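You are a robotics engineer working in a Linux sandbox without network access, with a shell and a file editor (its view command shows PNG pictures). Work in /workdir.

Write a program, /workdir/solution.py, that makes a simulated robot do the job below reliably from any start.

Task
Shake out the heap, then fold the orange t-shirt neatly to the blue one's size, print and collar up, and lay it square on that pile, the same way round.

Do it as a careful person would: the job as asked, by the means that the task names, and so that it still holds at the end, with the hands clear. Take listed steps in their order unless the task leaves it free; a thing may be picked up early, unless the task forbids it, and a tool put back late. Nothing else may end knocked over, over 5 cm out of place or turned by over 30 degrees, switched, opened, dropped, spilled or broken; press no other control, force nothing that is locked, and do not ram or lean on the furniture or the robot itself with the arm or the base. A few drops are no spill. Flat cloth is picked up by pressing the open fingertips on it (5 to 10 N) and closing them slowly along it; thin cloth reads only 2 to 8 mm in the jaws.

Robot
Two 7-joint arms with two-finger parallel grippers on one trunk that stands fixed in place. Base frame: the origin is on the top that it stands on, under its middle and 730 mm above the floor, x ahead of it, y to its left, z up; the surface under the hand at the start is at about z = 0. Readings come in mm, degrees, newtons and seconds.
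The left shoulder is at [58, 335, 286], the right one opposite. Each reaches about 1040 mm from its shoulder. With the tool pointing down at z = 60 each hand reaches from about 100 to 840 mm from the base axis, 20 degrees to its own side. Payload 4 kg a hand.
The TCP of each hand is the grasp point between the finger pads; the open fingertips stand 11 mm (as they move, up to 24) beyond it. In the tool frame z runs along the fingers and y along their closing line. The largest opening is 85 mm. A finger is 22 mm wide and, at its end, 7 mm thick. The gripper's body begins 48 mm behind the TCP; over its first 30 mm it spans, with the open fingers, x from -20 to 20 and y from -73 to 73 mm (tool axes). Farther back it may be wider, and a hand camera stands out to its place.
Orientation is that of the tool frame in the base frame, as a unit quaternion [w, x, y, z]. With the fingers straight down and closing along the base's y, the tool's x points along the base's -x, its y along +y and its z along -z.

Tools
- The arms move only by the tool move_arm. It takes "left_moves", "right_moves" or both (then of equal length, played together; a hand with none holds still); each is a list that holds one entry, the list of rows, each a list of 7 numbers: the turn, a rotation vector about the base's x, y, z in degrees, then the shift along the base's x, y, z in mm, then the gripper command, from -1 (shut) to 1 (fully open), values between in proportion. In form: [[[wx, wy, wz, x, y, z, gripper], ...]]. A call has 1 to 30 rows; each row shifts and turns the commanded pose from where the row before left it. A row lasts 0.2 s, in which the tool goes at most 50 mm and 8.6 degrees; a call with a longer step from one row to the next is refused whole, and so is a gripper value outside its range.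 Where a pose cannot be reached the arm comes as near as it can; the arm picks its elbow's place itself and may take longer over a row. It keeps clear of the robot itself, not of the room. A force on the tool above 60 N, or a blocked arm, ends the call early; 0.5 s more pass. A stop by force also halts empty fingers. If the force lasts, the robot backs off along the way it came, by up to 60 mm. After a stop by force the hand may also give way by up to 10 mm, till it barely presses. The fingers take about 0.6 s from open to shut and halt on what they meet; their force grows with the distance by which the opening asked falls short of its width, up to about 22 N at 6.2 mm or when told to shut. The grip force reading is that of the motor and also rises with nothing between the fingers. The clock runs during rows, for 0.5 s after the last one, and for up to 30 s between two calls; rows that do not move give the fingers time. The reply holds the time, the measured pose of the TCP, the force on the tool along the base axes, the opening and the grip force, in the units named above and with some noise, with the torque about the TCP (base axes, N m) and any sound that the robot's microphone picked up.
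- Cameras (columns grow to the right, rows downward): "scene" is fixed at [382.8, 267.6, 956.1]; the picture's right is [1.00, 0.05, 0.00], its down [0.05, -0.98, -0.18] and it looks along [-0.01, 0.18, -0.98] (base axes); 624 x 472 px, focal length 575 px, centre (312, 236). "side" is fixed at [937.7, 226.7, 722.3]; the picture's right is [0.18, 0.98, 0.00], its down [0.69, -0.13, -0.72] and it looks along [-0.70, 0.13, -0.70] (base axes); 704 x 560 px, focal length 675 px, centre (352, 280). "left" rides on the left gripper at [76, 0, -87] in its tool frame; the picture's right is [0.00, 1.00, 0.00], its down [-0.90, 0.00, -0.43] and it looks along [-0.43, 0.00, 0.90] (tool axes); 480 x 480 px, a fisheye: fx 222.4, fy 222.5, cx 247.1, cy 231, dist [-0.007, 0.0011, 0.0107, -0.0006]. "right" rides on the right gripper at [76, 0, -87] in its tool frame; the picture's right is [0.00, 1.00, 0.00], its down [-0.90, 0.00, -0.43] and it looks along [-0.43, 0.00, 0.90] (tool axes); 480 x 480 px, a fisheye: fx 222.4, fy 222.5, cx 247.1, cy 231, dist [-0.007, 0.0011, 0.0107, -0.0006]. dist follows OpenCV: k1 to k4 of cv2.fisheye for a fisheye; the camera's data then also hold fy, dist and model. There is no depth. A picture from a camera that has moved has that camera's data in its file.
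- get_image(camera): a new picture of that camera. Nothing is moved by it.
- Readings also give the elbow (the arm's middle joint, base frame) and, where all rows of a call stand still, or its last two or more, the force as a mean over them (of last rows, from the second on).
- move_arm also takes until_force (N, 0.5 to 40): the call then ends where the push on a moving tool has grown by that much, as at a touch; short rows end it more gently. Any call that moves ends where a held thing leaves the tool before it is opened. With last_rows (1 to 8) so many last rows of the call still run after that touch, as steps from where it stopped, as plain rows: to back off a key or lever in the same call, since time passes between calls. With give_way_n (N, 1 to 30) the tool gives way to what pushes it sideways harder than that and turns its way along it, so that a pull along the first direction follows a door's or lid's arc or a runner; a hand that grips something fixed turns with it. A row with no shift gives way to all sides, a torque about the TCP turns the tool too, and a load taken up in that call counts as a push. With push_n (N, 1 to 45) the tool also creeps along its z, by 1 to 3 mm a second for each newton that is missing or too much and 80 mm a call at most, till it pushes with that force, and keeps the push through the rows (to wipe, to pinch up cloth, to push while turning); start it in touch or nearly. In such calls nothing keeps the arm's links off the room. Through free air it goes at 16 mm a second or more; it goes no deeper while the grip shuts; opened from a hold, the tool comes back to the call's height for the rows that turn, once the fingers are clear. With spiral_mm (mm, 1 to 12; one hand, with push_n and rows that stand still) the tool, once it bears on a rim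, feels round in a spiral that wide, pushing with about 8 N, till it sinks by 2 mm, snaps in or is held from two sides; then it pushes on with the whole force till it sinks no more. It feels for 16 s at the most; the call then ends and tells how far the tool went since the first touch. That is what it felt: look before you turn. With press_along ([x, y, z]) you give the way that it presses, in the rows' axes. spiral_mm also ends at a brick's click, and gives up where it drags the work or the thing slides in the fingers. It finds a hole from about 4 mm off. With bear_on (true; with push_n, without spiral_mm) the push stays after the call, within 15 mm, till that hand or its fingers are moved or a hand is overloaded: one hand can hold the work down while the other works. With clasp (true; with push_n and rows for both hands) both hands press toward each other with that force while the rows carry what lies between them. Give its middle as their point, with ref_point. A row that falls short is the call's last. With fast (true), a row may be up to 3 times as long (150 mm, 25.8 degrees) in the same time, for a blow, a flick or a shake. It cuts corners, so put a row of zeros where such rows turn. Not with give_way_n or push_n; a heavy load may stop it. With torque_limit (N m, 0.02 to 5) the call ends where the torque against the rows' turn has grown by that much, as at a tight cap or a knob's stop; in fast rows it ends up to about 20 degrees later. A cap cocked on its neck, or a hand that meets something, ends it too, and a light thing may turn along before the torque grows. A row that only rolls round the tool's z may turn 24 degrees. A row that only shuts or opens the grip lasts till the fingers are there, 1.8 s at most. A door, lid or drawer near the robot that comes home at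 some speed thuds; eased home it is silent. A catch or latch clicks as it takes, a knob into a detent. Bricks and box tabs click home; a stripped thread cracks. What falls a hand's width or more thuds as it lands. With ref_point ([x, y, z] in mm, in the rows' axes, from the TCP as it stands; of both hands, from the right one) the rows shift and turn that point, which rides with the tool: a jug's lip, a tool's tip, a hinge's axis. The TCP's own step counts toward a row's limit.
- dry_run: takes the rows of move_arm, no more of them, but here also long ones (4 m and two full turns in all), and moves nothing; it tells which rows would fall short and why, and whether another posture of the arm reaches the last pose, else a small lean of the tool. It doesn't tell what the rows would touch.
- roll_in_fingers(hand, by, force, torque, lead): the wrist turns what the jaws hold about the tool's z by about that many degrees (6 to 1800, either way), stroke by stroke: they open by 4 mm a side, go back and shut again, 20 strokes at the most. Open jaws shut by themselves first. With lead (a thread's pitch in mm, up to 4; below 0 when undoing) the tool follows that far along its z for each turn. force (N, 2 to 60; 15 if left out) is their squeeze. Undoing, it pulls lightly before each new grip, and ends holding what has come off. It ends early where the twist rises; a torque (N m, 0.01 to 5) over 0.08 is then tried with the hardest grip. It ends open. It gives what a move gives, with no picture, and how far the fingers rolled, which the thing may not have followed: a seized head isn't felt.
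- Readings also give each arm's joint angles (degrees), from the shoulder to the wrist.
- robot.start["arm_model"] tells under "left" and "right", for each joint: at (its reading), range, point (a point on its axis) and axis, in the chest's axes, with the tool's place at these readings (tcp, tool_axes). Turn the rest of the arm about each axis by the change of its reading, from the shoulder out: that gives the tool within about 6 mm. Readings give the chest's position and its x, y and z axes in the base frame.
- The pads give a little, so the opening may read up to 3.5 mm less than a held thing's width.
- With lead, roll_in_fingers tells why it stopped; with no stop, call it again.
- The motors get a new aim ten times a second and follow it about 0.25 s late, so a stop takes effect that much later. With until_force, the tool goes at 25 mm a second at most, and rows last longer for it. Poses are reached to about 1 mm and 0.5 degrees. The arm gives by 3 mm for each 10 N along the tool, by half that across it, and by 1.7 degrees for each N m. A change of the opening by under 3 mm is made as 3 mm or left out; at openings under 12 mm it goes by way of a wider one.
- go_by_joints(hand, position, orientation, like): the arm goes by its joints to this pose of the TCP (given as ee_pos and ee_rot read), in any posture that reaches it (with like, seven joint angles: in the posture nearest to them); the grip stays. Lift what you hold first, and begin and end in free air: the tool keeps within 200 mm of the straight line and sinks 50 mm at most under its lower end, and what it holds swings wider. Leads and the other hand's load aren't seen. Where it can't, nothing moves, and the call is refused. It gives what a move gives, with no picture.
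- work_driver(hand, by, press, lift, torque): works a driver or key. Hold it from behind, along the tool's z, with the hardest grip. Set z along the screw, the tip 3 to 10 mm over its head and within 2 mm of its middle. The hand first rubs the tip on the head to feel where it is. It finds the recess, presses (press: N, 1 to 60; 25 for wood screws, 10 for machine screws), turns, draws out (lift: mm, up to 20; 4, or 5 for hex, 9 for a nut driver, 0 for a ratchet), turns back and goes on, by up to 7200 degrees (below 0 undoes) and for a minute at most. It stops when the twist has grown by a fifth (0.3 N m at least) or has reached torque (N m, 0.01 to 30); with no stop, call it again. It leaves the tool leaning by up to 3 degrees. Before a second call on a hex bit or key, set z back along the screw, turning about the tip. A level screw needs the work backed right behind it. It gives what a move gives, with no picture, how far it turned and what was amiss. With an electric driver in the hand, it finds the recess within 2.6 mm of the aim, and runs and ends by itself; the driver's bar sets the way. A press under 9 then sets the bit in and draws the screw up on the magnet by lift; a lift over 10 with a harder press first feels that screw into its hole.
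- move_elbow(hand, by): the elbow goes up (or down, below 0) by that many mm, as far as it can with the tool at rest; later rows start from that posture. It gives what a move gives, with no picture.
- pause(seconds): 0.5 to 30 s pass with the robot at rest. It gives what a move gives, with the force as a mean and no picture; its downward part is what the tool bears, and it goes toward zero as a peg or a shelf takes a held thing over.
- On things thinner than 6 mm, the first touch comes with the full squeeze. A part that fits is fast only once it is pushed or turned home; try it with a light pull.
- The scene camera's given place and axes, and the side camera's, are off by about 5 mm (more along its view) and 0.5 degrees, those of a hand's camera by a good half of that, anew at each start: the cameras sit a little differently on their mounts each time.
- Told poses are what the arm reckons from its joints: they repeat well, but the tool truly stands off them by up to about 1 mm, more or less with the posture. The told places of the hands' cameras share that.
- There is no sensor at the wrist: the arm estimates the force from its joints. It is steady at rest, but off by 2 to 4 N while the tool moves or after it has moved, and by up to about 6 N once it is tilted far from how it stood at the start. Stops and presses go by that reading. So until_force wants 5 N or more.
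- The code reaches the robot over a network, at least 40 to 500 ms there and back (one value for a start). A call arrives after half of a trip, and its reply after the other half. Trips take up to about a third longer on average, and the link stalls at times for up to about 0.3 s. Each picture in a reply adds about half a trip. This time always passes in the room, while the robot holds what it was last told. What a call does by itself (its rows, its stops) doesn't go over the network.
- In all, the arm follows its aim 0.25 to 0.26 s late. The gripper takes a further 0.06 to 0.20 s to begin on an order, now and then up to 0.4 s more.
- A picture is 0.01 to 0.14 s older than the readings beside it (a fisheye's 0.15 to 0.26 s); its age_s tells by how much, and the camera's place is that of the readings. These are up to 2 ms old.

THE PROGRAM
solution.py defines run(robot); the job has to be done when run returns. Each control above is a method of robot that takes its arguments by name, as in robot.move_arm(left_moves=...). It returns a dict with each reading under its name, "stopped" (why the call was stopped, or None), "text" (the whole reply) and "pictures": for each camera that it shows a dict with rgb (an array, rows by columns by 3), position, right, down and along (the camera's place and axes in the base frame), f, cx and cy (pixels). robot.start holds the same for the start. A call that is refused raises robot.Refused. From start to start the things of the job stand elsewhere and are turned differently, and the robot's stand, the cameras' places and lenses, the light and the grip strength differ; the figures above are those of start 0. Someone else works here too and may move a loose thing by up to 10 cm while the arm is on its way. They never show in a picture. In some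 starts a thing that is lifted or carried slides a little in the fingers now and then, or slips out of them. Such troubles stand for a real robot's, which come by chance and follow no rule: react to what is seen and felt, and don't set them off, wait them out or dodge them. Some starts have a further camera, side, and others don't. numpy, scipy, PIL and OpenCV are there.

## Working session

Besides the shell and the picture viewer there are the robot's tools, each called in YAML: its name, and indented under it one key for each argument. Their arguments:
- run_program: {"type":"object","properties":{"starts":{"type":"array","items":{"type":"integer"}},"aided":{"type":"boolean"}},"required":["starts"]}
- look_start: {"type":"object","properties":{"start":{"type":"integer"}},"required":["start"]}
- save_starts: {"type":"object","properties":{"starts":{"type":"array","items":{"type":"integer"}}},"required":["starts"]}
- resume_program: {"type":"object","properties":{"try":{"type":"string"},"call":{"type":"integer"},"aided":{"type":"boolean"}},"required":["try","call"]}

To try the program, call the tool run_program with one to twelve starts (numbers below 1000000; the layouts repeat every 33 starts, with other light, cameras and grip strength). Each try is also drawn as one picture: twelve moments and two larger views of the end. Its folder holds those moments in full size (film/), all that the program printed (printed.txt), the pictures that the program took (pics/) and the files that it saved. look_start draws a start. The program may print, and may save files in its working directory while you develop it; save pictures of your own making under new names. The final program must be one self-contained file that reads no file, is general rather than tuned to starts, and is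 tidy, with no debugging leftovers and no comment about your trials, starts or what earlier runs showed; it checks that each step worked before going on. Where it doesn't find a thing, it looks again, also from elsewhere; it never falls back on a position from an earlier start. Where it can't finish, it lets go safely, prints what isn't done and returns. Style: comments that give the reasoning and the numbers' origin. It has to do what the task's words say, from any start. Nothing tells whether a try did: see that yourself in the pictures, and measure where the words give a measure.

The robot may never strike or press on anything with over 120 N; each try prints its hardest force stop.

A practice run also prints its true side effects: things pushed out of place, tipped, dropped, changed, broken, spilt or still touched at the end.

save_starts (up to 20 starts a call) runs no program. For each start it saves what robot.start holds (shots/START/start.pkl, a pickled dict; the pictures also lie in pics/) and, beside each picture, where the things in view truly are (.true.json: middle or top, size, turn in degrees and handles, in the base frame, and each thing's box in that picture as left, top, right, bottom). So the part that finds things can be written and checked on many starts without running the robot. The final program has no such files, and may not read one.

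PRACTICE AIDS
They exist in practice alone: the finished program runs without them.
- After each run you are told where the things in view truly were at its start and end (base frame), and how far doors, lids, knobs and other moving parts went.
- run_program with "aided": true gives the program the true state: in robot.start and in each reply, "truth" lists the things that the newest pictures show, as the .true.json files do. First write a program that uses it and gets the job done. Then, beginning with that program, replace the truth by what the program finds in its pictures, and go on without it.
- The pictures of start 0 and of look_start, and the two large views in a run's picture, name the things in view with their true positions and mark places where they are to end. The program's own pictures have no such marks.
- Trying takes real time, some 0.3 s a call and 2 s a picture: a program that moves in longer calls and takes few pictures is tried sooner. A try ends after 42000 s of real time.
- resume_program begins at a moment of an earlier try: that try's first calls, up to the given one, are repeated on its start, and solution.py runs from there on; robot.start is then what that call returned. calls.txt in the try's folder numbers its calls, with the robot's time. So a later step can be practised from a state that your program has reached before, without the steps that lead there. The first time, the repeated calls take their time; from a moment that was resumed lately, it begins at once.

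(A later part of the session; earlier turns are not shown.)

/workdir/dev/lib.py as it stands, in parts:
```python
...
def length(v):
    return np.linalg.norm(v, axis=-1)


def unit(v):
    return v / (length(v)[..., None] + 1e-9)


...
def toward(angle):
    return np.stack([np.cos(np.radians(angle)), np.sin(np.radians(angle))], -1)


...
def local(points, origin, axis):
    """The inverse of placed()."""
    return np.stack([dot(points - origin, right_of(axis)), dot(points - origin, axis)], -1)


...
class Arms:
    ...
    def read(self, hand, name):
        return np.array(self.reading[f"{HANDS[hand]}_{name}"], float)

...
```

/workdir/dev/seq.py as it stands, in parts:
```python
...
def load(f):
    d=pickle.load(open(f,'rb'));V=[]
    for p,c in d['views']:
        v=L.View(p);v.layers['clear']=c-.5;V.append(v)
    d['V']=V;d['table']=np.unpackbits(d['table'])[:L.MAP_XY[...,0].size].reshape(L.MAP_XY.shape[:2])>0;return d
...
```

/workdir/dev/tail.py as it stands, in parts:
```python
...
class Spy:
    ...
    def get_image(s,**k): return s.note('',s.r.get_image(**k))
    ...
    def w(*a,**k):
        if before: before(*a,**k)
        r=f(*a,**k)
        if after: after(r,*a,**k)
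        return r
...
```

```bash
cd /workdir/dev; cat > tr.py <<'E'
import re,glob,sys,pickle,numpy as np,lib as L
for d in sorted(glob.glob(f'../runs/{sys.argv[1]}_start*')):
    log=open(d+'/log.txt').read();i=log.rindex('plan stack [');o=[]
    pre=re.findall(r'box (\d+) (\S+) (\S+) (\S+).*\n(?:.*get_image.*\n(?:    #.*\n)*)*rough',log[:i])[-1]
    bs=[b for b in re.findall(r'box (\d+) (\S+) (\S+) (\S+)',log[i:])]
    for n,c,a,sz in (pre,bs[0],bs[-1]):
        T=pickle.load(open(d+'/look_%03d.pkl'%int(n),'rb'))['T'];q=L.local(np.array(T['corners'])[:,:2],np.array(eval(c),float),L.toward(float(a)))
        q=q[np.argsort(q[:,1])];o.append('%s fold%3.0f sh%3.0f len%3.0f'%(sz,np.ptp(q[:2,0]),np.ptp(q[2:,0]),q[2:,1].mean()-q[:2,1].mean()))
    rows=re.findall(r'lay_on_pile.(?:pinch|carry).*?\| (\S+) z\S+ F(\S+) w(\S+) \| (\S+) z\S+ F(\S+) w(\S+)',log[i:]);sp=[]
    for a,fa,wa,b,fb,wb in rows:
        v=np.array(eval(a))-eval(b);u=L.unit(v*1.);sp.append('%.0f/%.0f'%(L.length(v),(np.array(eval(fb))-eval(fa))[:2]@u/2))
    print(d[-3:],*o,'span/F',*sp,sep=' | ')
E
OMP_NUM_THREADS=1 python3 tr.py 025
```

```text
412 | [198,220] fold195 sh191 len200 | [205,199] fold195 sh188 len197 | [209,219] fold196 sh204 len193 | span/F | 159/0 | 174/3 | 175/3
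413 | [168,232] fold169 sh153 len212 | [174,198] fold172 sh151 len196 | [172,228] fold160 sh163 len216 | span/F | 132/1 | 149/5 | 148/4
414 | [195,229] fold189 sh181 len207 | [200,205] fold188 sh175 len196 | [201,216] fold193 sh182 len195 | span/F | 152/-1 | 170/2 | 170/2
415 | [172,229] fold163 sh168 len216 | [169,202] fold165 sh155 len200 | [173,225] fold160 sh163 len215 | span/F | 138/-2 | 149/2 | 149/4
416 | [193,226] fold192 sh187 len201 | [198,189] fold196 sh177 len179 | [204,220] fold194 sh204 len182 | span/F | 156/1 | 170/4 | 171/4
417 | [193,221] fold186 sh185 len202 | [199,189] fold185 sh194 len185 | [204,214] fold187 sh192 len195 | span/F | 149/-1 | 168/0 | 170/2
418 | [182,234] fold185 sh169 len214 | [191,196] fold183 sh172 len193 | [187,233] fold172 sh171 len215 | span/F | 146/-0 | 164/2 | 166/2
419 | [179,236] fold174 sh152 len228 | [184,203] fold174 sh143 len210 | [181,238] fold173 sh148 len233 | span/F | 142/0 | 158/3 | 157/4
420 | [172,227] fold176 sh168 len216 | [177,199] fold177 sh168 len192 | [176,215] fold168 sh156 len206 | span/F | 138/-0 | 154/4 | 154/3
421 | [182,236] fold174 sh174 len218 | [184,201] fold175 sh178 len191 | [182,236] fold163 sh177 len222 | span/F | 148/-0 | 163/3 | 165/2
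422 | [190,224] fold179 sh175 len203 | [198,197] fold189 sh183 len186 | [203,220] fold188 sh181 len194 | span/F | 152/1 | 166/7 | 167/7
423 | [177,218] fold175 sh155 len202 | [185,204] fold176 sh157 len196 | [180,220] fold171 sh156 len204 | span/F | 140/0 | 155/5 | 157/4
```

```bash
cd /workdir/dev; OMP_NUM_THREADS=1 python3 fs.py 025 6 270 414 419 415 2>&1 | tail -3; grep -v "#\|^pile\|^plan look" ../runs/025_start418/log.txt | grep -B8 -A1 "SETBACK the fingers" | cut -c1-170; grep -v "#q\|#T\|^pile\|^plan look" ../runs/025_start414/log.txt | grep -B5 "SETBACK a move" | cut -c1-230
```

```text
102 make_fold.release [11] t 344.5 real 2347 | [273,316] z137.3 F[0,-2,-1] w45.6 | [399,-492] z383.7 F[3,-2,-1] w45.6 
103 find_orange.look [8] t 347.9 real 2350 | [351,209] z403.4 F[0,-1,-3] w45.6 | [425,20] z402.4 F[-1,-2,-1] w45.6 
box 105 [284,554] -145 [192,215] out 3 full 0.95
box 105 [416,170] -43 [192,434] out 7 full 0.96
plan fold [6] 10/10
106 pinch.touch_down [14] t 354.1 real 2357 | [614,100] z70.7 F[1,-2,-1] w55.5 | [502,-21] z70.0 F[0,-4,0] w55.5 
107 pinch.touch_down [10] t 357.0 real 2375 | [615,100] z24.0 F[-1,-1,2] w55.5 | [502,-21] z23.8 F[3,-4,5] w56.1 
108 make_fold.pinch [8] t 359.4 real 2411 | [597,117] z29.0 F[2,-3,1] w3.9 | [485,-4] z29.3 F[0,-4,4] w0.0 
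SETBACK the fingers hold no cloth
109 finish.let_go [8] t 362.5 real 2437 | [596,118] z183.7 F[1,-2,-2] w44.7 | [483,-4] z182.4 F[0,-3,0] w45.3 
plan trail_plan [0,10] 0/1
122 trail_out.carry [12] t 320.5 real 2403 | [251,-179] z561.7 F[1,2,1] w7.0 | [399,-491] z385.5 F[0,1,0] w45.2 
123 shake.carry [6] t 324.0 real 2459 | [250,-179] z561.5 F[1,1,1] w7.0 | [399,-491] z385.6 F[0,1,0] w45.2 
124 trail_out.carry [21] t 325.3 real 2480 | [217,-207] z533.0 F[1,1,2] w7.0 | [399,-491] z385.6 F[0,1,0] w45.2 
    ! left hand out of reach, approached as far as the arm can: row 3 (row 3: the arm would meet the other arm; short by 5.0 mm and 1.0 degrees)
SETBACK a move ended early (out of reach)
--
plan trail_plan [0,10] 0/1
133 trail_out.carry [13] t 363.6 real 2878 | [250,-178] z560.6 F[1,2,2] w3.9 | [400,-490] z383.4 F[-2,0,-2] w45.2 
134 shake.carry [6] t 367.2 real 2916 | [251,-178] z560.5 F[1,2,1] w3.9 | [400,-490] z383.5 F[-2,0,-2] w45.2 
135 trail_out.carry [21] t 368.6 real 2931 | [210,-211] z525.6 F[2,2,1] w3.9 | [400,-490] z383.4 F[-1,0,-1] w45.2 
    ! left hand out of reach, approached as far as the arm can: row 4 (row 4: the arm would meet the other arm; short by 9.0 mm and 2.0 degrees)
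SETBACK a move ended early (out of reach)
```

View /workdir/dev/m.png

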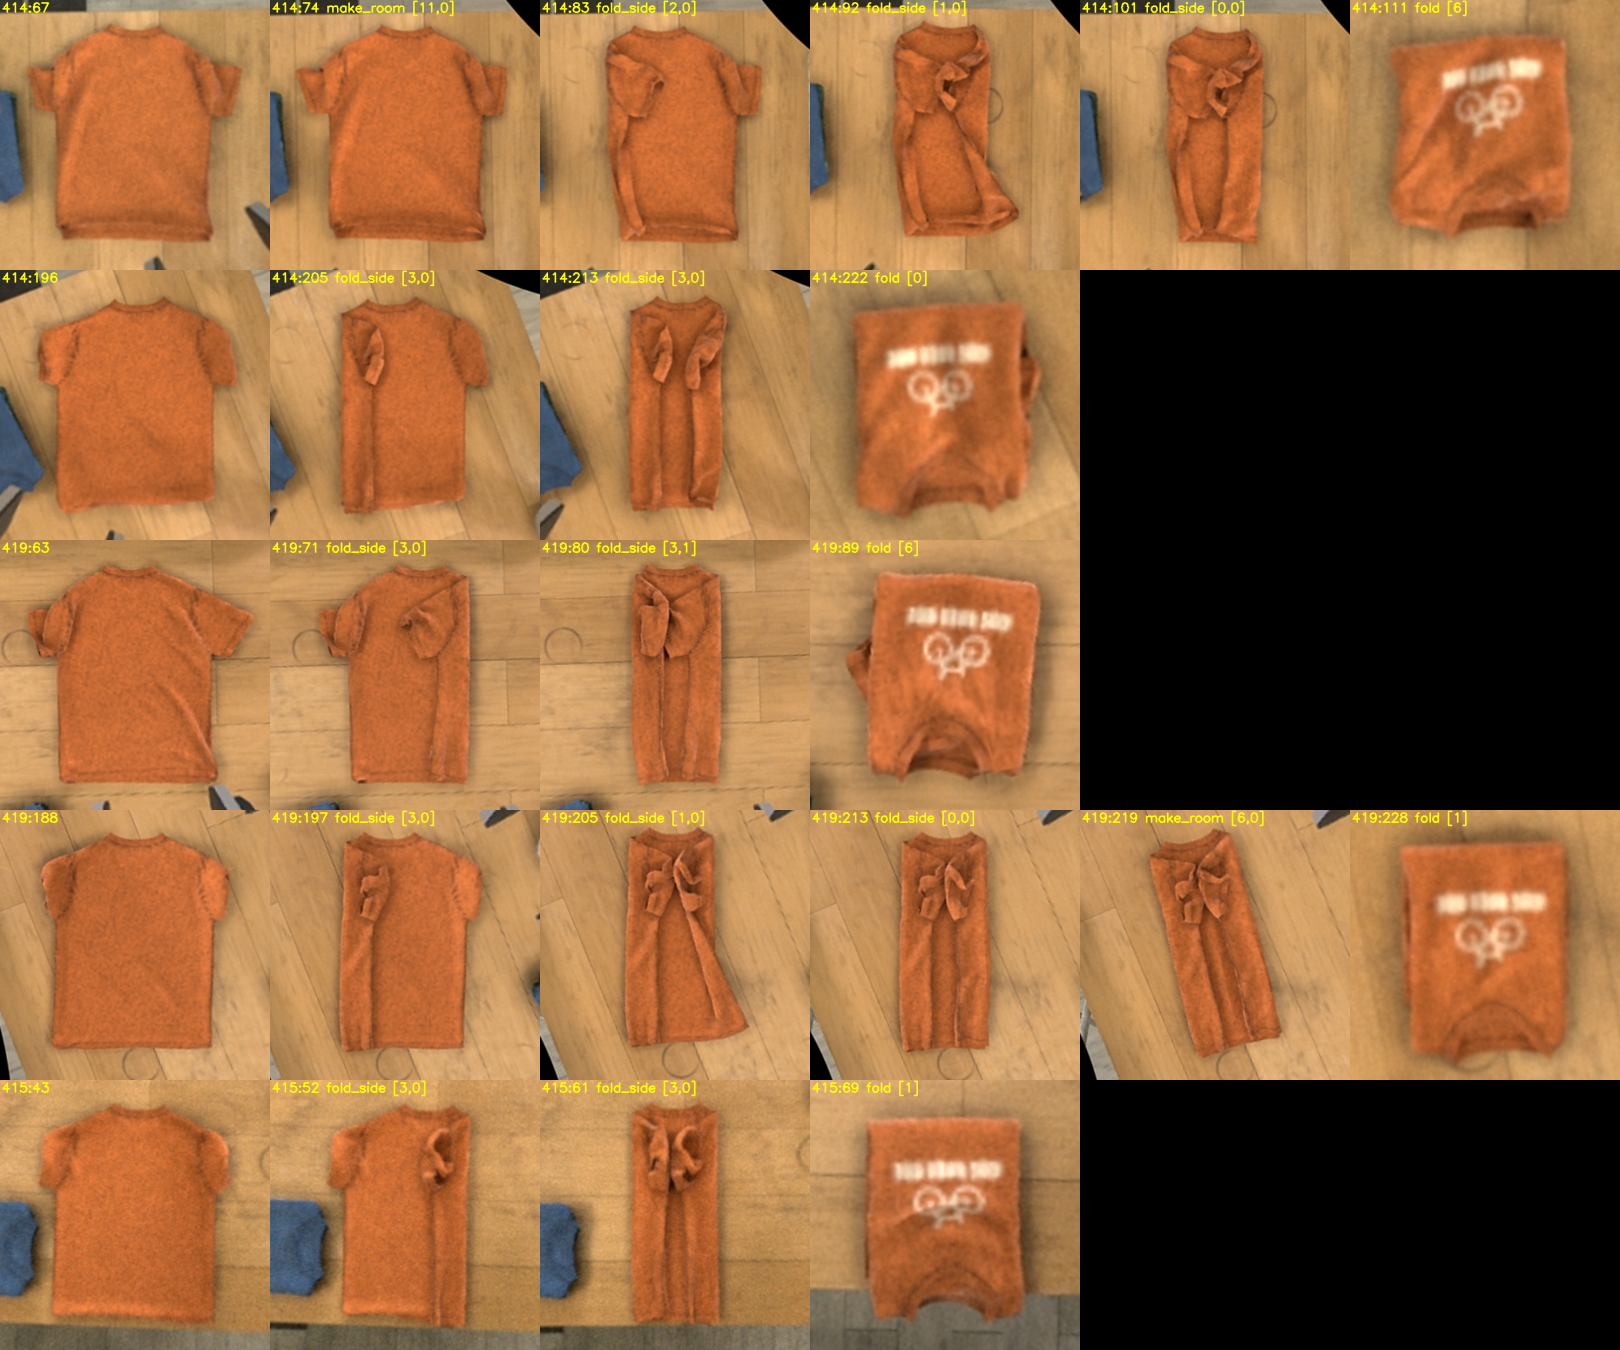

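```bash
cd /workdir; grep -A1 "^12[0-5] \|^11[5-9] " runs/025_start414/log.txt | grep -v "^--" | cut -c1-150 | tail -18; grep -n "BALL_RADII =\|^LOWER\|^FIXED_BALLS\|HAND, UPPER\|^HAND" -B1 -A1 src/c_arms.py | head -24; sed -n '/^def balls/,/^def gap/p;/^def raised_elbow/,/^def shortening/p;/def twisted/,$p' src/c_arms.py; grep -c "would meet the other" runs/0{16,19,20,25}*/log.txt | grep -v ":0"
```

```text
115 find_orange.look [2] t 302.2 real 2229 | [352,60] z403.0 F[1,0,3] w45.2 | [289,-143] z404.2 F[0,0,0] w45.2 
    #q [17,11,-16,80,-14,89,7] [64,-3,24,92,2,92,-2]
118 pinch.touch_down [9] t 311.2 real 2244 | [405,-7] z69.5 F[1,0,3] w45.2 | [399,-491] z385.6 F[-1,1,0] w45.2 
    #q [36,40,-9,98,4,42,-11] [27,14,68,84,-12,91,16]
119 pinch.touch_down [10] t 313.8 real 2277 | [406,-10] z29.0 F[-2,1,14] w46.4 | [399,-491] z385.7 F[-1,1,0] w45.2 
    #q [36,44,-9,99,4,36,-10] [27,14,68,84,-12,91,16]
120 pinch.touch_down [1] t 314.6 real 2292 | [406,-9] z29.0 F[-1,1,14] w46.0 | [399,-491] z385.6 F[-1,1,0] w45.2 
    #q [36,44,-9,99,4,36,-10] [27,14,68,84,-12,91,16]
121 trail_out.pinch [6] t 316.5 real 2332 | [397,-24] z32.9 F[1,4,14] w7.4 | [399,-491] z385.7 F[-1,1,0] w45.2 
    #q [39,44,-8,98,4,37,-13] [27,14,68,84,-12,91,16]
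122 trail_out.carry [12] t 320.5 real 2403 | [251,-179] z561.7 F[1,2,1] w7.0 | [399,-491] z385.5 F[0,1,0] w45.2 
    #q [62,22,-16,37,8,98,-21] [27,14,68,84,-12,91,16]
123 shake.carry [6] t 324.0 real 2459 | [250,-179] z561.5 F[1,1,1] w7.0 | [399,-491] z385.6 F[0,1,0] w45.2 
    #q [62,22,-17,37,9,98,-21] [27,14,68,84,-12,91,16]
124 trail_out.carry [21] t 325.3 real 2480 | [217,-207] z533.0 F[1,1,2] w7.0 | [399,-491] z385.6 F[0,1,0] w45.2 
    #q [67,25,-17,37,10,97,-26] [27,14,68,84,-12,91,16]
125 let_go.put_down [13] t 328.6 real 2537 | [290,-60] z175.3 F[1,1,2] w7.0 | [400,-490] z384.5 F[0,0,1] w45.2 
    #q [51,28,-12,96,7,57,-14] [27,14,68,84,-12,90,15]
96-# (x, y and z from the wrist, share of the opening added to y, radius): its body, two cameras, two fingers.
97:HAND_BALLS = np.array([(0, 0, 0, 0, 58), (0, 0, 80, 0, 48), (0, 0, 160, 0, 48), (0, 0, 220, 0, 42),
98-                       (76, 0, 222, 0, 28), (-50, 0, 150, 0, 35)]
--
100-                         for y, z, share, radius in ((42, 238, 0.06, 25), (15, 281, 0.5, 19), (1, 322, 0.5, 12))])
101:BALL_RADII = np.r_[55, 55, 55, 65, 50, 50, HAND_BALLS[:, 4]]
102-UPPER, LOWER, HAND = slice(0, 3), slice(3, None), slice(7, None)
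103-# The two arms' columns and the camera post between them.
104:FIXED_BALLS = np.array([[x, y, z, 50] for x, y, _ in SHOULDERS for z in range(30, 300, 64)]
105-                       + [[0, 0, 30, 48]] + [[0, 0, z, 28] for z in range(90, 900, 60)], float)
def raised_elbow(hand, wrist):
    line = wrist - SHOULDERS[hand]
    span = length(line).clip(150, UPPER_ARM + FOREARM - 1)[..., None]
    line = unit(line)
    along = (span ** 2 + UPPER_ARM ** 2 - FOREARM ** 2) / (2 * span)
    up = unit([0, 0, 1] - line * line[..., 2:])
    return SHOULDERS[hand] + along * line + np.sqrt(UPPER_ARM ** 2 - along ** 2) * up


def within_reach(hand, q, line=None):
    """The pose with the fingers leant, along a line if given, just so far that elbow and wrist stay in range."""
    q = q.copy()
    outward = unit(q[..., XY] - SHOULDERS[hand, XY])
    line = outward if line is None else line * np.sign(dot(line, outward))[..., None]
    for _ in range(8):
        fingers = finger_axis(q)
        wrist = q[..., XYZ] - WRIST_TO_TIP * fingers
        span = length(wrist - SHOULDERS[hand])
        bend = angle_between(wrist - raised_elbow(hand, wrist), fingers)
        ahead = dot(wrist[..., XY] - SHOULDERS[hand, XY], outward)
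        easing = np.minimum(0.6 * (bend - MOST_BEND), np.degrees((ahead - OVERHEAD) / WRIST_TO_TIP)).clip(0)
        more = np.degrees((span - span.clip(NEAREST, FARTHEST)) / WRIST_TO_TIP) + easing
        q[..., LEAN] += line * more.clip(-12, 12)[..., None]
    return q


def posture(hand, q):
    """Tool axes, wrist and elbow of an arm that holds its elbow up."""
    axes = orientation(q).as_matrix().reshape(q.shape[:-1] + (3, 3))
    wrist = q[..., XYZ] - WRIST_TO_TIP * axes[..., 2]
    return axes, wrist, raised_elbow(hand, wrist)


# An arm as a chain of balls: four on the upper arm, two on the forearm, then those of the hand as
# (x, y and z from the wrist, share of the opening added to y, radius): its body, two cameras, two fingers.
HAND_BALLS = np.array([(0, 0, 0, 0, 58), (0, 0, 80, 0, 48), (0, 0, 160, 0, 48), (0, 0, 220, 0, 42),
                       (76, 0, 222, 0, 28), (-50, 0, 150, 0, 35)]
                      + [(0, side * y, z, side * share, radius) for side in (1, -1)
                         for y, z, share, radius in ((42, 238, 0.06, 25), (15, 281, 0.5, 19), (1, 322, 0.5, 12))])
BALL_RADII = np.r_[55, 55, 55, 65, 50, 50, HAND_BALLS[:, 4]]
UPPER, LOWER, HAND = slice(0, 3), slice(3, None), slice(7, None)
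# The two arms' columns and the camera post between them.
FIXED_BALLS = np.array([[x, y, z, 50] for x, y, _ in SHOULDERS for z in range(30, 300, 64)]
                       + [[0, 0, 30, 48]] + [[0, 0, z, 28] for z in range(90, 900, 60)], float)


def shortening(width):
def balls(hand, axes, wrist, elbow, width):
    shoulder = SHOULDERS[hand]
    arm = np.stack([shoulder + (elbow - shoulder) * k for k in (0.25, 0.5, 0.75, 1)]
                   + [elbow + (wrist - elbow) * k for k in (1 / 3, 2 / 3)], -2)
    share, width = HAND_BALLS[:, 3], width[..., None]
    parts = HAND_BALLS[:, XYZ] + np.stack([0 * share * width, share * width, -2 * np.abs(share) * shortening(width)], -1)
    return np.concatenate([arm, wrist[..., None, :] + parts @ np.swapaxes(axes, -1, -2)], -2).astype(np.float32)


def gap(a, radii_a, b, radii_b):
    def twisted(self, hand):
        """How far the joints along the upper arm and the forearm have wound up."""
        joints = np.abs(self.read(hand, "joint angles"))
        return max(joints[2], joints[4] - 30)

    def settle(self, hand, q):
        """Rolling the wrist makes the elbow drift sideways; take up a pose the way strain() expects it."""
        q = within_reach(hand, q)
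        axes, wrist, elbow = posture(hand, q)
        if max(length(self.read(hand, "elbow") - elbow), length((self.aim[hand] - q)[XYZ]), self.twisted(hand)) < 45:
            return
        ahead = azimuth(hand, wrist[XY])
        upper, sense = elbow - SHOULDERS[hand], self.joint_sense(hand)
        like = [sense * ahead, np.degrees(np.arctan2(upper[XY] @ toward(ahead), upper[Z])), 0,
                angle_between(upper, wrist - elbow), 0, angle_between(wrist - elbow, axes[:, 2]),
                sense * (q[HEADING] - ahead)]
        try:
            self.reading = self.robot.go_by_joints(
                hand=HANDS[hand], position=(q[XYZ] - TIP * axes[:, 2]).tolist(),
                orientation=np.roll(orientation(q).as_quat()[0], 1).tolist(), like=[float(a) for a in like])
        except self.robot.Refused:
            return
        self.aim[hand, :WIDTH] = self.measured(hand)[:WIDTH]


runs/019_start369/log.txt:1
runs/025_start414/log.txt:2
```

```bash
cd /workdir; ls; wc -l src/*.py; cat build.sh; cat src/a_geometry.py
```

```text
__pycache__
build.sh
dev
pics
runs
shots
solution.py
src
start0
   165 src/a_geometry.py
   246 src/b_vision.py
   376 src/c_arms.py
   209 src/d_scene.py
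   263 src/e_tracks.py
   640 src/f_job.py
  1899 total
cd /workdir; cat src/[a-f]_*.py > dev/lib.py
if [ "$1" = final ]; then cp dev/lib.py solution.py; else cat dev/lib.py dev/exp.py dev/tail.py dev/variants.py > solution.py; fi
"""Shake out a t-shirt, fold it to the size of the folded ones and lay it on their pile.

The shirt is only ever gripped while it lies on the table, and each step is
chosen from what the two hand cameras see there:

  heap             lift it by a tip, shake it and trail it out: its far end is a corner
  two far corners  stretch it between the hands, shake it, lay it down: the hem lies open
  hem              take both its corners and lay the shirt flat, print down
  flat shirt       fold both sides in, then the collar end over the hem, which turns the print up
  packet           take it by its open end, lay it on the pile and draw it square by its fold

Where the arms lack room for a step, the shirt is slid to a better place. Where the table
has no such place, the pile is pushed aside at first and pushed back at the end.
Where a check fails, the hands let go and the job goes on from what is then seen.

Lengths are in mm, angles in degrees and forces in N, all in the base frame.
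"""
import contextlib
import itertools

import cv2
import numpy as np
from scipy import ndimage
from scipy.spatial import cKDTree
from scipy.spatial.transform import Rotation
from scipy.stats import siegelslopes

HANDS = ("left", "right")


class Setback(Exception):
    """A step did not work; the hands let go and the job goes on from what is seen."""


class NoRoom(Setback):
    """The arms have no safe way to make a step; nothing has moved."""


class Stuck(Exception):
    """The job cannot be finished."""


# ---------------------------------------------------------------- plane geometry

def length(v):
    return np.linalg.norm(v, axis=-1)


def unit(v):
    return v / (length(v)[..., None] + 1e-9)


def dot(a, b):
    return np.sum(a * b, axis=-1)


def bearing(v):
    return np.degrees(np.arctan2(v[..., 1], v[..., 0]))


def toward(angle):
    return np.stack([np.cos(np.radians(angle)), np.sin(np.radians(angle))], -1)


def right_of(v):
    return np.stack([v[..., 1], -v[..., 0]], -1)


def wrap(angle, period=360):
    return (angle + period / 2) % period - period / 2


def placed(points, origin, axis):
    """Points given as (across, along) in a frame at origin whose 'along' is axis."""
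    points = np.asarray(points, float)
    return origin + points[..., :1] * right_of(axis) + points[..., 1:] * axis


def local(points, origin, axis):
    """The inverse of placed()."""
    return np.stack([dot(points - origin, right_of(axis)), dot(points - origin, axis)], -1)


def resampled(polygon, step):
    """Evenly spaced points along a closed polygon."""
    ring = np.vstack([polygon, polygon[:1]]).astype(float)
    way = np.r_[0, np.cumsum(length(np.diff(ring, axis=0)))]
    at = np.arange(0, way[-1], step)
    return np.column_stack([np.interp(at, way, ring[:, k]) for k in (0, 1)])


def covering(polygon, step=50):
    """Points on and in a polygon."""
    polygon = np.asarray(polygon, np.float32)
    grid = itertools.product(*(np.arange(low, high, step, dtype=float) for low, high in zip(polygon.min(0), polygon.max(0))))
    return np.vstack([polygon, resampled(polygon, step), *(p for p in grid if cv2.pointPolygonTest(polygon, p, False) > 0)])


def excess(value, limit, scale):
    """A cost that is zero up to the limit and 1 at one scale beyond it."""
    return (np.maximum(value - limit, 0) / scale) ** 2


# ---------------------------------------------------------------- maps of the table

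# Maps cover what the arms reach, in cells of about one hand camera pixel.
CELL = 2.0
MAP_CORNER = np.array([-200.0, -950.0])
MAP_XY = MAP_CORNER + CELL * np.stack(np.meshgrid(np.arange(620), np.arange(950)), -1)


def lookup(grid, points):
    cells = np.rint((points - MAP_CORNER) / CELL).astype(int)
    return grid[cells[..., 1].clip(0, grid.shape[0] - 1), cells[..., 0].clip(0, grid.shape[1] - 1)]


def filled(polygon):
    mask = np.zeros(MAP_XY.shape[:2], np.uint8)
    cv2.fillPoly(mask, [np.rint((polygon - MAP_CORNER) / CELL).astype(np.int32)], 1)
    return mask > 0


def depth_inside(mask):
    """Distance from the mask's border, negative outside it."""
    inner, outer = (cv2.distanceTransform(m.astype(np.uint8), cv2.DIST_L2, 5) for m in (mask, ~mask))
    return CELL * np.clip(np.where(mask, inner - 0.5, 0.5 - outer), -1000, 1000)


def disc(diameter):
    cells = int(diameter / CELL) | 1
    return cv2.getStructuringElement(cv2.MORPH_ELLIPSE, (cells, cells))


def opened(mask, diameter):
    return cv2.morphologyEx(mask.astype(np.uint8), cv2.MORPH_OPEN, disc(diameter)) > 0


def closed(mask, diameter):
    return cv2.morphologyEx(mask.astype(np.uint8), cv2.MORPH_CLOSE, disc(diameter)) > 0


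def area(mask):
    return mask.sum() * CELL ** 2


def main_patch(mask, within):
    """The connected patch that covers most of 'within', with its holes filled."""
    labels, _ = ndimage.label(mask)
    counts = np.bincount(labels[within & mask], minlength=1)
    if not counts.any():
        return np.zeros_like(mask)
    return ndimage.binary_fill_holes(labels == counts.argmax())


def outline(mask):
    rings, _ = cv2.findContours(mask.astype(np.uint8), cv2.RETR_EXTERNAL, cv2.CHAIN_APPROX_NONE)
    if not rings:
        raise Setback("the pictures show nothing where something was expected")
    return MAP_CORNER + CELL * max(rings, key=cv2.contourArea)[:, 0]


def hull(points):
    return cv2.convexHull(points.astype(np.float32))[:, 0].astype(float)
```

```bash
cd /workdir; cat src/b_vision.py
```

```text
# ---------------------------------------------------------------- seeing

class View:
    """A hand camera's picture, sorted by colour and laid onto level planes."""

    def __init__(self, picture, obstacles=()):
        self.camera, self.pixels = picture, {}
        rgb = cv2.GaussianBlur(np.asarray(picture["rgb"], np.float32), (0, 0), 0.8) + 3
        # Colour ratios don't change with shade; taken against the wood's, nor with the light.
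        red = np.log(rgb[..., 0] / rgb[..., 1])
        warm = np.log(rgb[..., 0] / rgb[..., 2])
        rows, columns = np.indices(red.shape)
        # The lens's circle, without the part that shows the hand's own fingers.
        clear = np.hypot(columns - picture["cx"], rows - picture["cy"]) < 1.06 * picture["f"]
        clear &= rows - picture["cy"] < np.where(np.abs(columns - picture["cx"]) < 125, 15, 60)
        clear = clear.astype(np.uint8)
        for *centre, radius in obstacles:
            rim, ahead = self.project(centre + radius * unit(np.array(list(itertools.product((-1, 0, 1), repeat=3)))))
            if ahead.any():
                cv2.fillConvexPoly(clear, np.rint(hull(rim)).astype(np.int32), 0)
        woody = (clear > 0) & (red > 0.12) & (red < 0.46) & (warm - red > 0.24)
        wood_red, wood_warm = (np.median(red[woody]), np.median(warm[woody])) if woody.sum() > 2000 else (0.28, 0.75)
        red, warm = red - wood_red, warm - wood_warm
        # Against the wood the shirt is 0.35 redder, the floor 0.5 and the blue shirt 1.2 colder.
        # In blue light the ironing board's cover is over twice as bright, the floor about as bright.
        pale = np.log(rgb[..., 2] / np.median(rgb[woody if woody.any() else ~woody, 2])) - 0.5
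        self.layers = {"clear": clear - 0.5, "pale": pale, "orange": red - 0.17, "blue": -0.68 - warm,
                       "wood": np.minimum(0.11 - np.abs(red - 0.02), 0.24 - np.abs(warm))}

    def project(self, points):
        """Pixels of points in the fisheye picture, and whether they lie in its field."""
        camera = self.camera
        ray = points - np.asarray(camera["position"])
        x, y, z = (ray @ np.asarray(camera[axis]) for axis in ("right", "down", "along"))
        off_axis = np.hypot(x, y) + 1e-9
        angle = np.arctan2(off_axis, z)
        scale = angle * np.polyval([*camera["dist"][::-1], 1], np.minimum(angle, 1.3) ** 2) / off_axis
        return np.stack([camera["cx"] + camera["f"] * scale * x, camera["cy"] + camera["fy"] * scale * y], -1), angle < 1.3

    def laid(self, z, *images):
        if z not in self.pixels:
            self.pixels[z] = self.project(np.dstack([MAP_XY, np.full(MAP_XY.shape[:2], z)]))[0].astype(np.float32)
        return [cv2.remap(image.astype(np.float32), self.pixels[z], None, cv2.INTER_LINEAR, borderValue=-1)
                for image in images]

    def shows(self, colour, z):
        """Maps of where the plane at height z has that colour, and of where it is seen at all."""
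        score, clear = self.laid(z, self.layers[colour], self.layers["clear"])
        return (score > 0) & (clear > 0), clear > 0


def agreed(views, colour, z, within):
    """The patch of that colour at height z on which the views agree.

    Their borders are averaged where they differ by no more than the cameras'
    mounting error (4 mm each). A larger difference is the parallax of something
    higher, and there the innermost border is the true one.
    """
    depths = []
    for view in views:
        mask, seen = view.shows(colour, z)
        patch = closed(main_patch(closed(opened(mask, 6), 10), within), 26)
        patch = ndimage.binary_fill_holes(patch)
        depth = np.where(patch, depth_inside(patch | ~seen), depth_inside(patch))
        depths.append(np.ma.array(depth, mask=~(seen | patch)))
    depths = np.ma.stack(depths)
    return main_patch(np.minimum(depths.mean(0), depths.min(0) + 4).filled(-1) > 0, within)


def print_on(views, colour, z, patch):
    """The print is what lacks the cloth's colour well inside its outline."""
    inner = depth_inside(patch) > 14
    return max((inner & seen & ~mask for mask, seen in (view.shows(colour, z) for view in views)), key=area)


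def share_seen(views, z, patch):
    """How much of the patch's outline is its own, and not the border of what can be seen."""
    seen = np.any([view.shows("clear", z)[1] for view in views], 0)
    return (lookup(depth_inside(seen), outline(patch)) > 5).mean()


class Box:
    """The rectangle of a folded shirt; its axis points from the fold to the collar."""

    def __init__(self, mask, collar_way):
        self.mask = mask
        rim = outline(mask)
        sides = toward(cv2.minAreaRect(rim.astype(np.float32))[2] + np.arange(0, 360, 90))
        self.axis = sides[np.argmax(sides @ collar_way)]
        self.centre = MAP_XY[mask].mean(0)
        # The two long sides give the direction better than the rounded corners do.
        for _ in range(3):
            s, t = local(rim, self.centre, self.axis).T
            middle = np.abs(t) < 0.32 * np.ptp(t)
            if not ((middle & (s < 0)).any() and (middle & (s > 0)).any()):
                raise Setback("what is seen is not the shape of a folded shirt")
            (slope_a, left), (slope_b, right) = (siegelslopes(s[middle & side], t[middle & side]) for side in (s < 0, s > 0))
            fold = np.median(t[(t < 0) & (np.abs(s) < 0.4 * (right - left))])
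            collar = np.percentile(t, 97)
            self.centre = placed([(left + right) / 2, (fold + collar) / 2], self.centre, self.axis)
            self.axis = unit(placed([(slope_a + slope_b) / 2, 1], 0, self.axis))
        self.size = np.array([right - left, collar - fold]) + CELL
        self.sticks_out = (np.abs(local(rim, self.centre, self.axis)) - self.size / 2).max()
        self.fullness = area(mask) / self.size.prod()

    def point(self, across, along):
        """A point in shares of the size, from -0.5 to 0.5."""
        return placed(self.size * (across, along), self.centre, self.axis)

    def section(self, along):
        """The middle and the width of the cloth at that share of the length."""
        s, t = local(MAP_XY[self.mask], self.point(0, along), self.axis).T
        left, right = np.percentile(s[np.abs(t) < 12], (0.5, 99.5))
        return placed(((left + right) / 2, 0), self.point(0, along), self.axis), right - left + CELL

    def nearest_way(self, way):
        """Of the four directions along its sides, the one nearest to this."""
        return toward(bearing(way) + wrap(bearing(self.axis) - bearing(way), 90))

    def shape(self):
        return self.size * [(-.5, -.5), (.5, -.5), (.5, .5), (-.5, .5)]

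    def corners(self):
        return placed(self.shape(), self.centre, self.axis)


# The pile is two folded shirts of 21 mm each.
PILE_TOP = 42.0
PRINT_AREA = 5500.0  # what a smooth print covers in the pictures, in mm2


class Packet(Box):
    """A folded shirt that shows its print, which lies in the half away from the collar."""

    def __init__(self, views, z, mask, marks):
        self.views, self.z, self.marks = views, z, marks
        self.print_at = MAP_XY[marks].mean(0)
        super().__init__(mask, unit(MAP_XY[mask].mean(0) - self.print_at))

    def roughness(self):
        """How unevenly the top is shaded, in per cent: under 3.7 if smooth, over 4.5 with ridges or a crumpled collar.

        Ridges show as shading 10 to 30 mm wide; the picture's grain is finer and the light's fall-off wider.
        """
        inner = ((depth_inside(self.mask) > 11) & (depth_inside(self.marks) < -9)).astype(np.float32)
        spreads = []
        for view in self.views:
            # The top bulges about 8 mm above the outline.
            red, clear = view.laid(self.z + 8, np.log(np.asarray(view.camera["rgb"])[..., 0] + 5.0), view.layers["clear"])
            seen = inner * (clear > 0)
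            if seen.sum() > inner.sum() / 2:
                fine, coarse = (cv2.GaussianBlur(red * seen, (0, 0), blur / CELL)[seen > 0]
                                / cv2.GaussianBlur(seen, (0, 0), blur / CELL)[seen > 0] for blur in (3, 12))
                spreads.append(100 * np.sqrt(np.mean((fine - coarse) ** 2)))
        return min(spreads, default=0)


def find_folded(views, colour, z, mask):
    if area(mask) < 150 ** 2 or share_seen(views, z, mask) < 0.85:
        return None
    marks = print_on(views, colour, z, mask)
    if not 500 < area(marks) < 2 * PRINT_AREA:
        return None
    packet = Packet(views, z, mask, marks)
    centred = abs(local(packet.print_at, packet.centre, packet.axis)[0]) < 22
    return packet if centred and 0.85 < packet.fullness < 1.1 else None


# Half the outline of the shirt lying flat, as (across, along) from the middle of its hem,
# measured in the hand cameras' pictures.
HEM_CORNER, ARMPIT, CUFF_LOW, CUFF_TOP = (158, 0), (158, 250), (205, 250), (246, 330)
SHOULDER, COLLAR_END, NAPE = (155, 386), (50, 433), (0, 424)
HALF_SHIRT = np.array([HEM_CORNER, ARMPIT, CUFF_LOW, CUFF_TOP, SHOULDER, COLLAR_END], float)
SHIRT = np.vstack([HALF_SHIRT, [NAPE], HALF_SHIRT[::-1] * (-1, 1)])
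SHIRT_RIM = resampled(SHIRT, 8)
ON_BODY = np.abs(SHIRT_RIM[:, 0]) <= ARMPIT[0]
SHIRT_LENGTH = COLLAR_END[1]


def matched(origin, axis, tree, weights=1.0, rounds=15):
    """Move the shirt's outline rigidly onto the nearest points of a seen outline."""
    for reach in np.geomspace(40, 8, rounds):
        distance, nearest = tree.query(placed(SHIRT_RIM, origin, axis))
        trust = weights / (1 + (distance / reach) ** 2)
        model_mean, seen_mean = (np.average(p, 0, trust) for p in (SHIRT_RIM, tree.data[nearest]))
        model, seen = SHIRT_RIM - model_mean, tree.data[nearest] - seen_mean
        axis = unit(trust @ (model[:, 1:] * seen - model[:, :1] * right_of(seen)))
        origin = seen_mean - placed(model_mean, 0, axis)
    return origin, axis


class Cloth:
    """What is seen of the orange shirt."""

    def __init__(self, views, mask, z):
        self.mask = mask
        self.rim = resampled(outline(mask), 3)
        self.tree = cKDTree(self.rim)
        self.depth = depth_inside(mask)
        self.centre = MAP_XY[mask].mean(0)
        self.print_up = area(print_on(views, "orange", z, mask)) > 300
        middle = SHIRT_RIM.mean(0)
        fits = [matched(self.centre - placed(middle, 0, axis), axis, self.tree) for axis in toward(np.arange(0, 360, 30))]
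        shapes = [filled(placed(SHIRT, *fit)) for fit in fits]
        overlaps = [(shape & mask).sum() / (shape | mask).sum() for shape in shapes]
        self.overlap = max(overlaps)
        self.origin, self.axis = matched(*fits[np.argmax(overlaps)], self.tree, ON_BODY)

    def flat(self):
        """The body lies open. A cuff may be turned over, as long as it stays outside the side fold."""
        missing = -lookup(self.depth, placed(SHIRT_RIM[ON_BODY], self.origin, self.axis))
        across = local(self.rim, self.origin, self.axis)[:, 0]
        return (self.overlap > 0.85 and missing.max() < 22 and missing.mean() < 8
                and min(across.max(), -across.min()) > ARMPIT[0] + 20)

    def tips(self):
        """Corners of the outline, their outward directions and the share of cloth round them."""
        corners = cv2.approxPolyDP(hull(self.rim).astype(np.float32), 6, True)[:, 0].astype(float)
        cells = MAP_XY[self.mask]
        near = [cells[length(cells - corner) < 45] for corner in corners]
        outward = unit(corners - [part.mean(0) for part in near])
        bluntness = np.array([len(part) for part in near]) * CELL ** 2 / (np.pi * 45 ** 2)
        return corners, outward, bluntness

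    def hems(self):
        """Straight edges of the hem's length between two square corners, as (corners, inward).

        One that is shorter by a tenth has a corner tucked under, which laying it out would not undo.
        """
        if self.flat():
            return [(placed([HEM_CORNER, np.negative(HEM_CORNER)], self.origin, self.axis), self.axis)]
        corners, _, _ = self.tips()
        found = []
        for a, b in itertools.permutations(corners, 2):
            half, middle, inward = length(b - a) / 2, (a + b) / 2, -right_of(unit(b - a))
            if not (0.91 < half / HEM_CORNER[0] < 1.03 and lookup(self.depth, middle + 40 * inward) > 15
                    and ((self.rim - middle) @ inward).max() > ARMPIT[1]):
                continue
            edge = [(s, 0) for s in np.linspace(-half, half, 12)]
            sides = [(s, t) for s in (-half, half) for t in (15, 30, 45, 60, 75, 90)]
            error = np.sqrt(np.mean(lookup(self.depth, placed(edge + sides, middle, inward)) ** 2))
            if error < 17:
                found.append((error, np.array([a, b]), inward))
        return [hem[1:] for hem in sorted(found, key=lambda hem: hem[0])]
```

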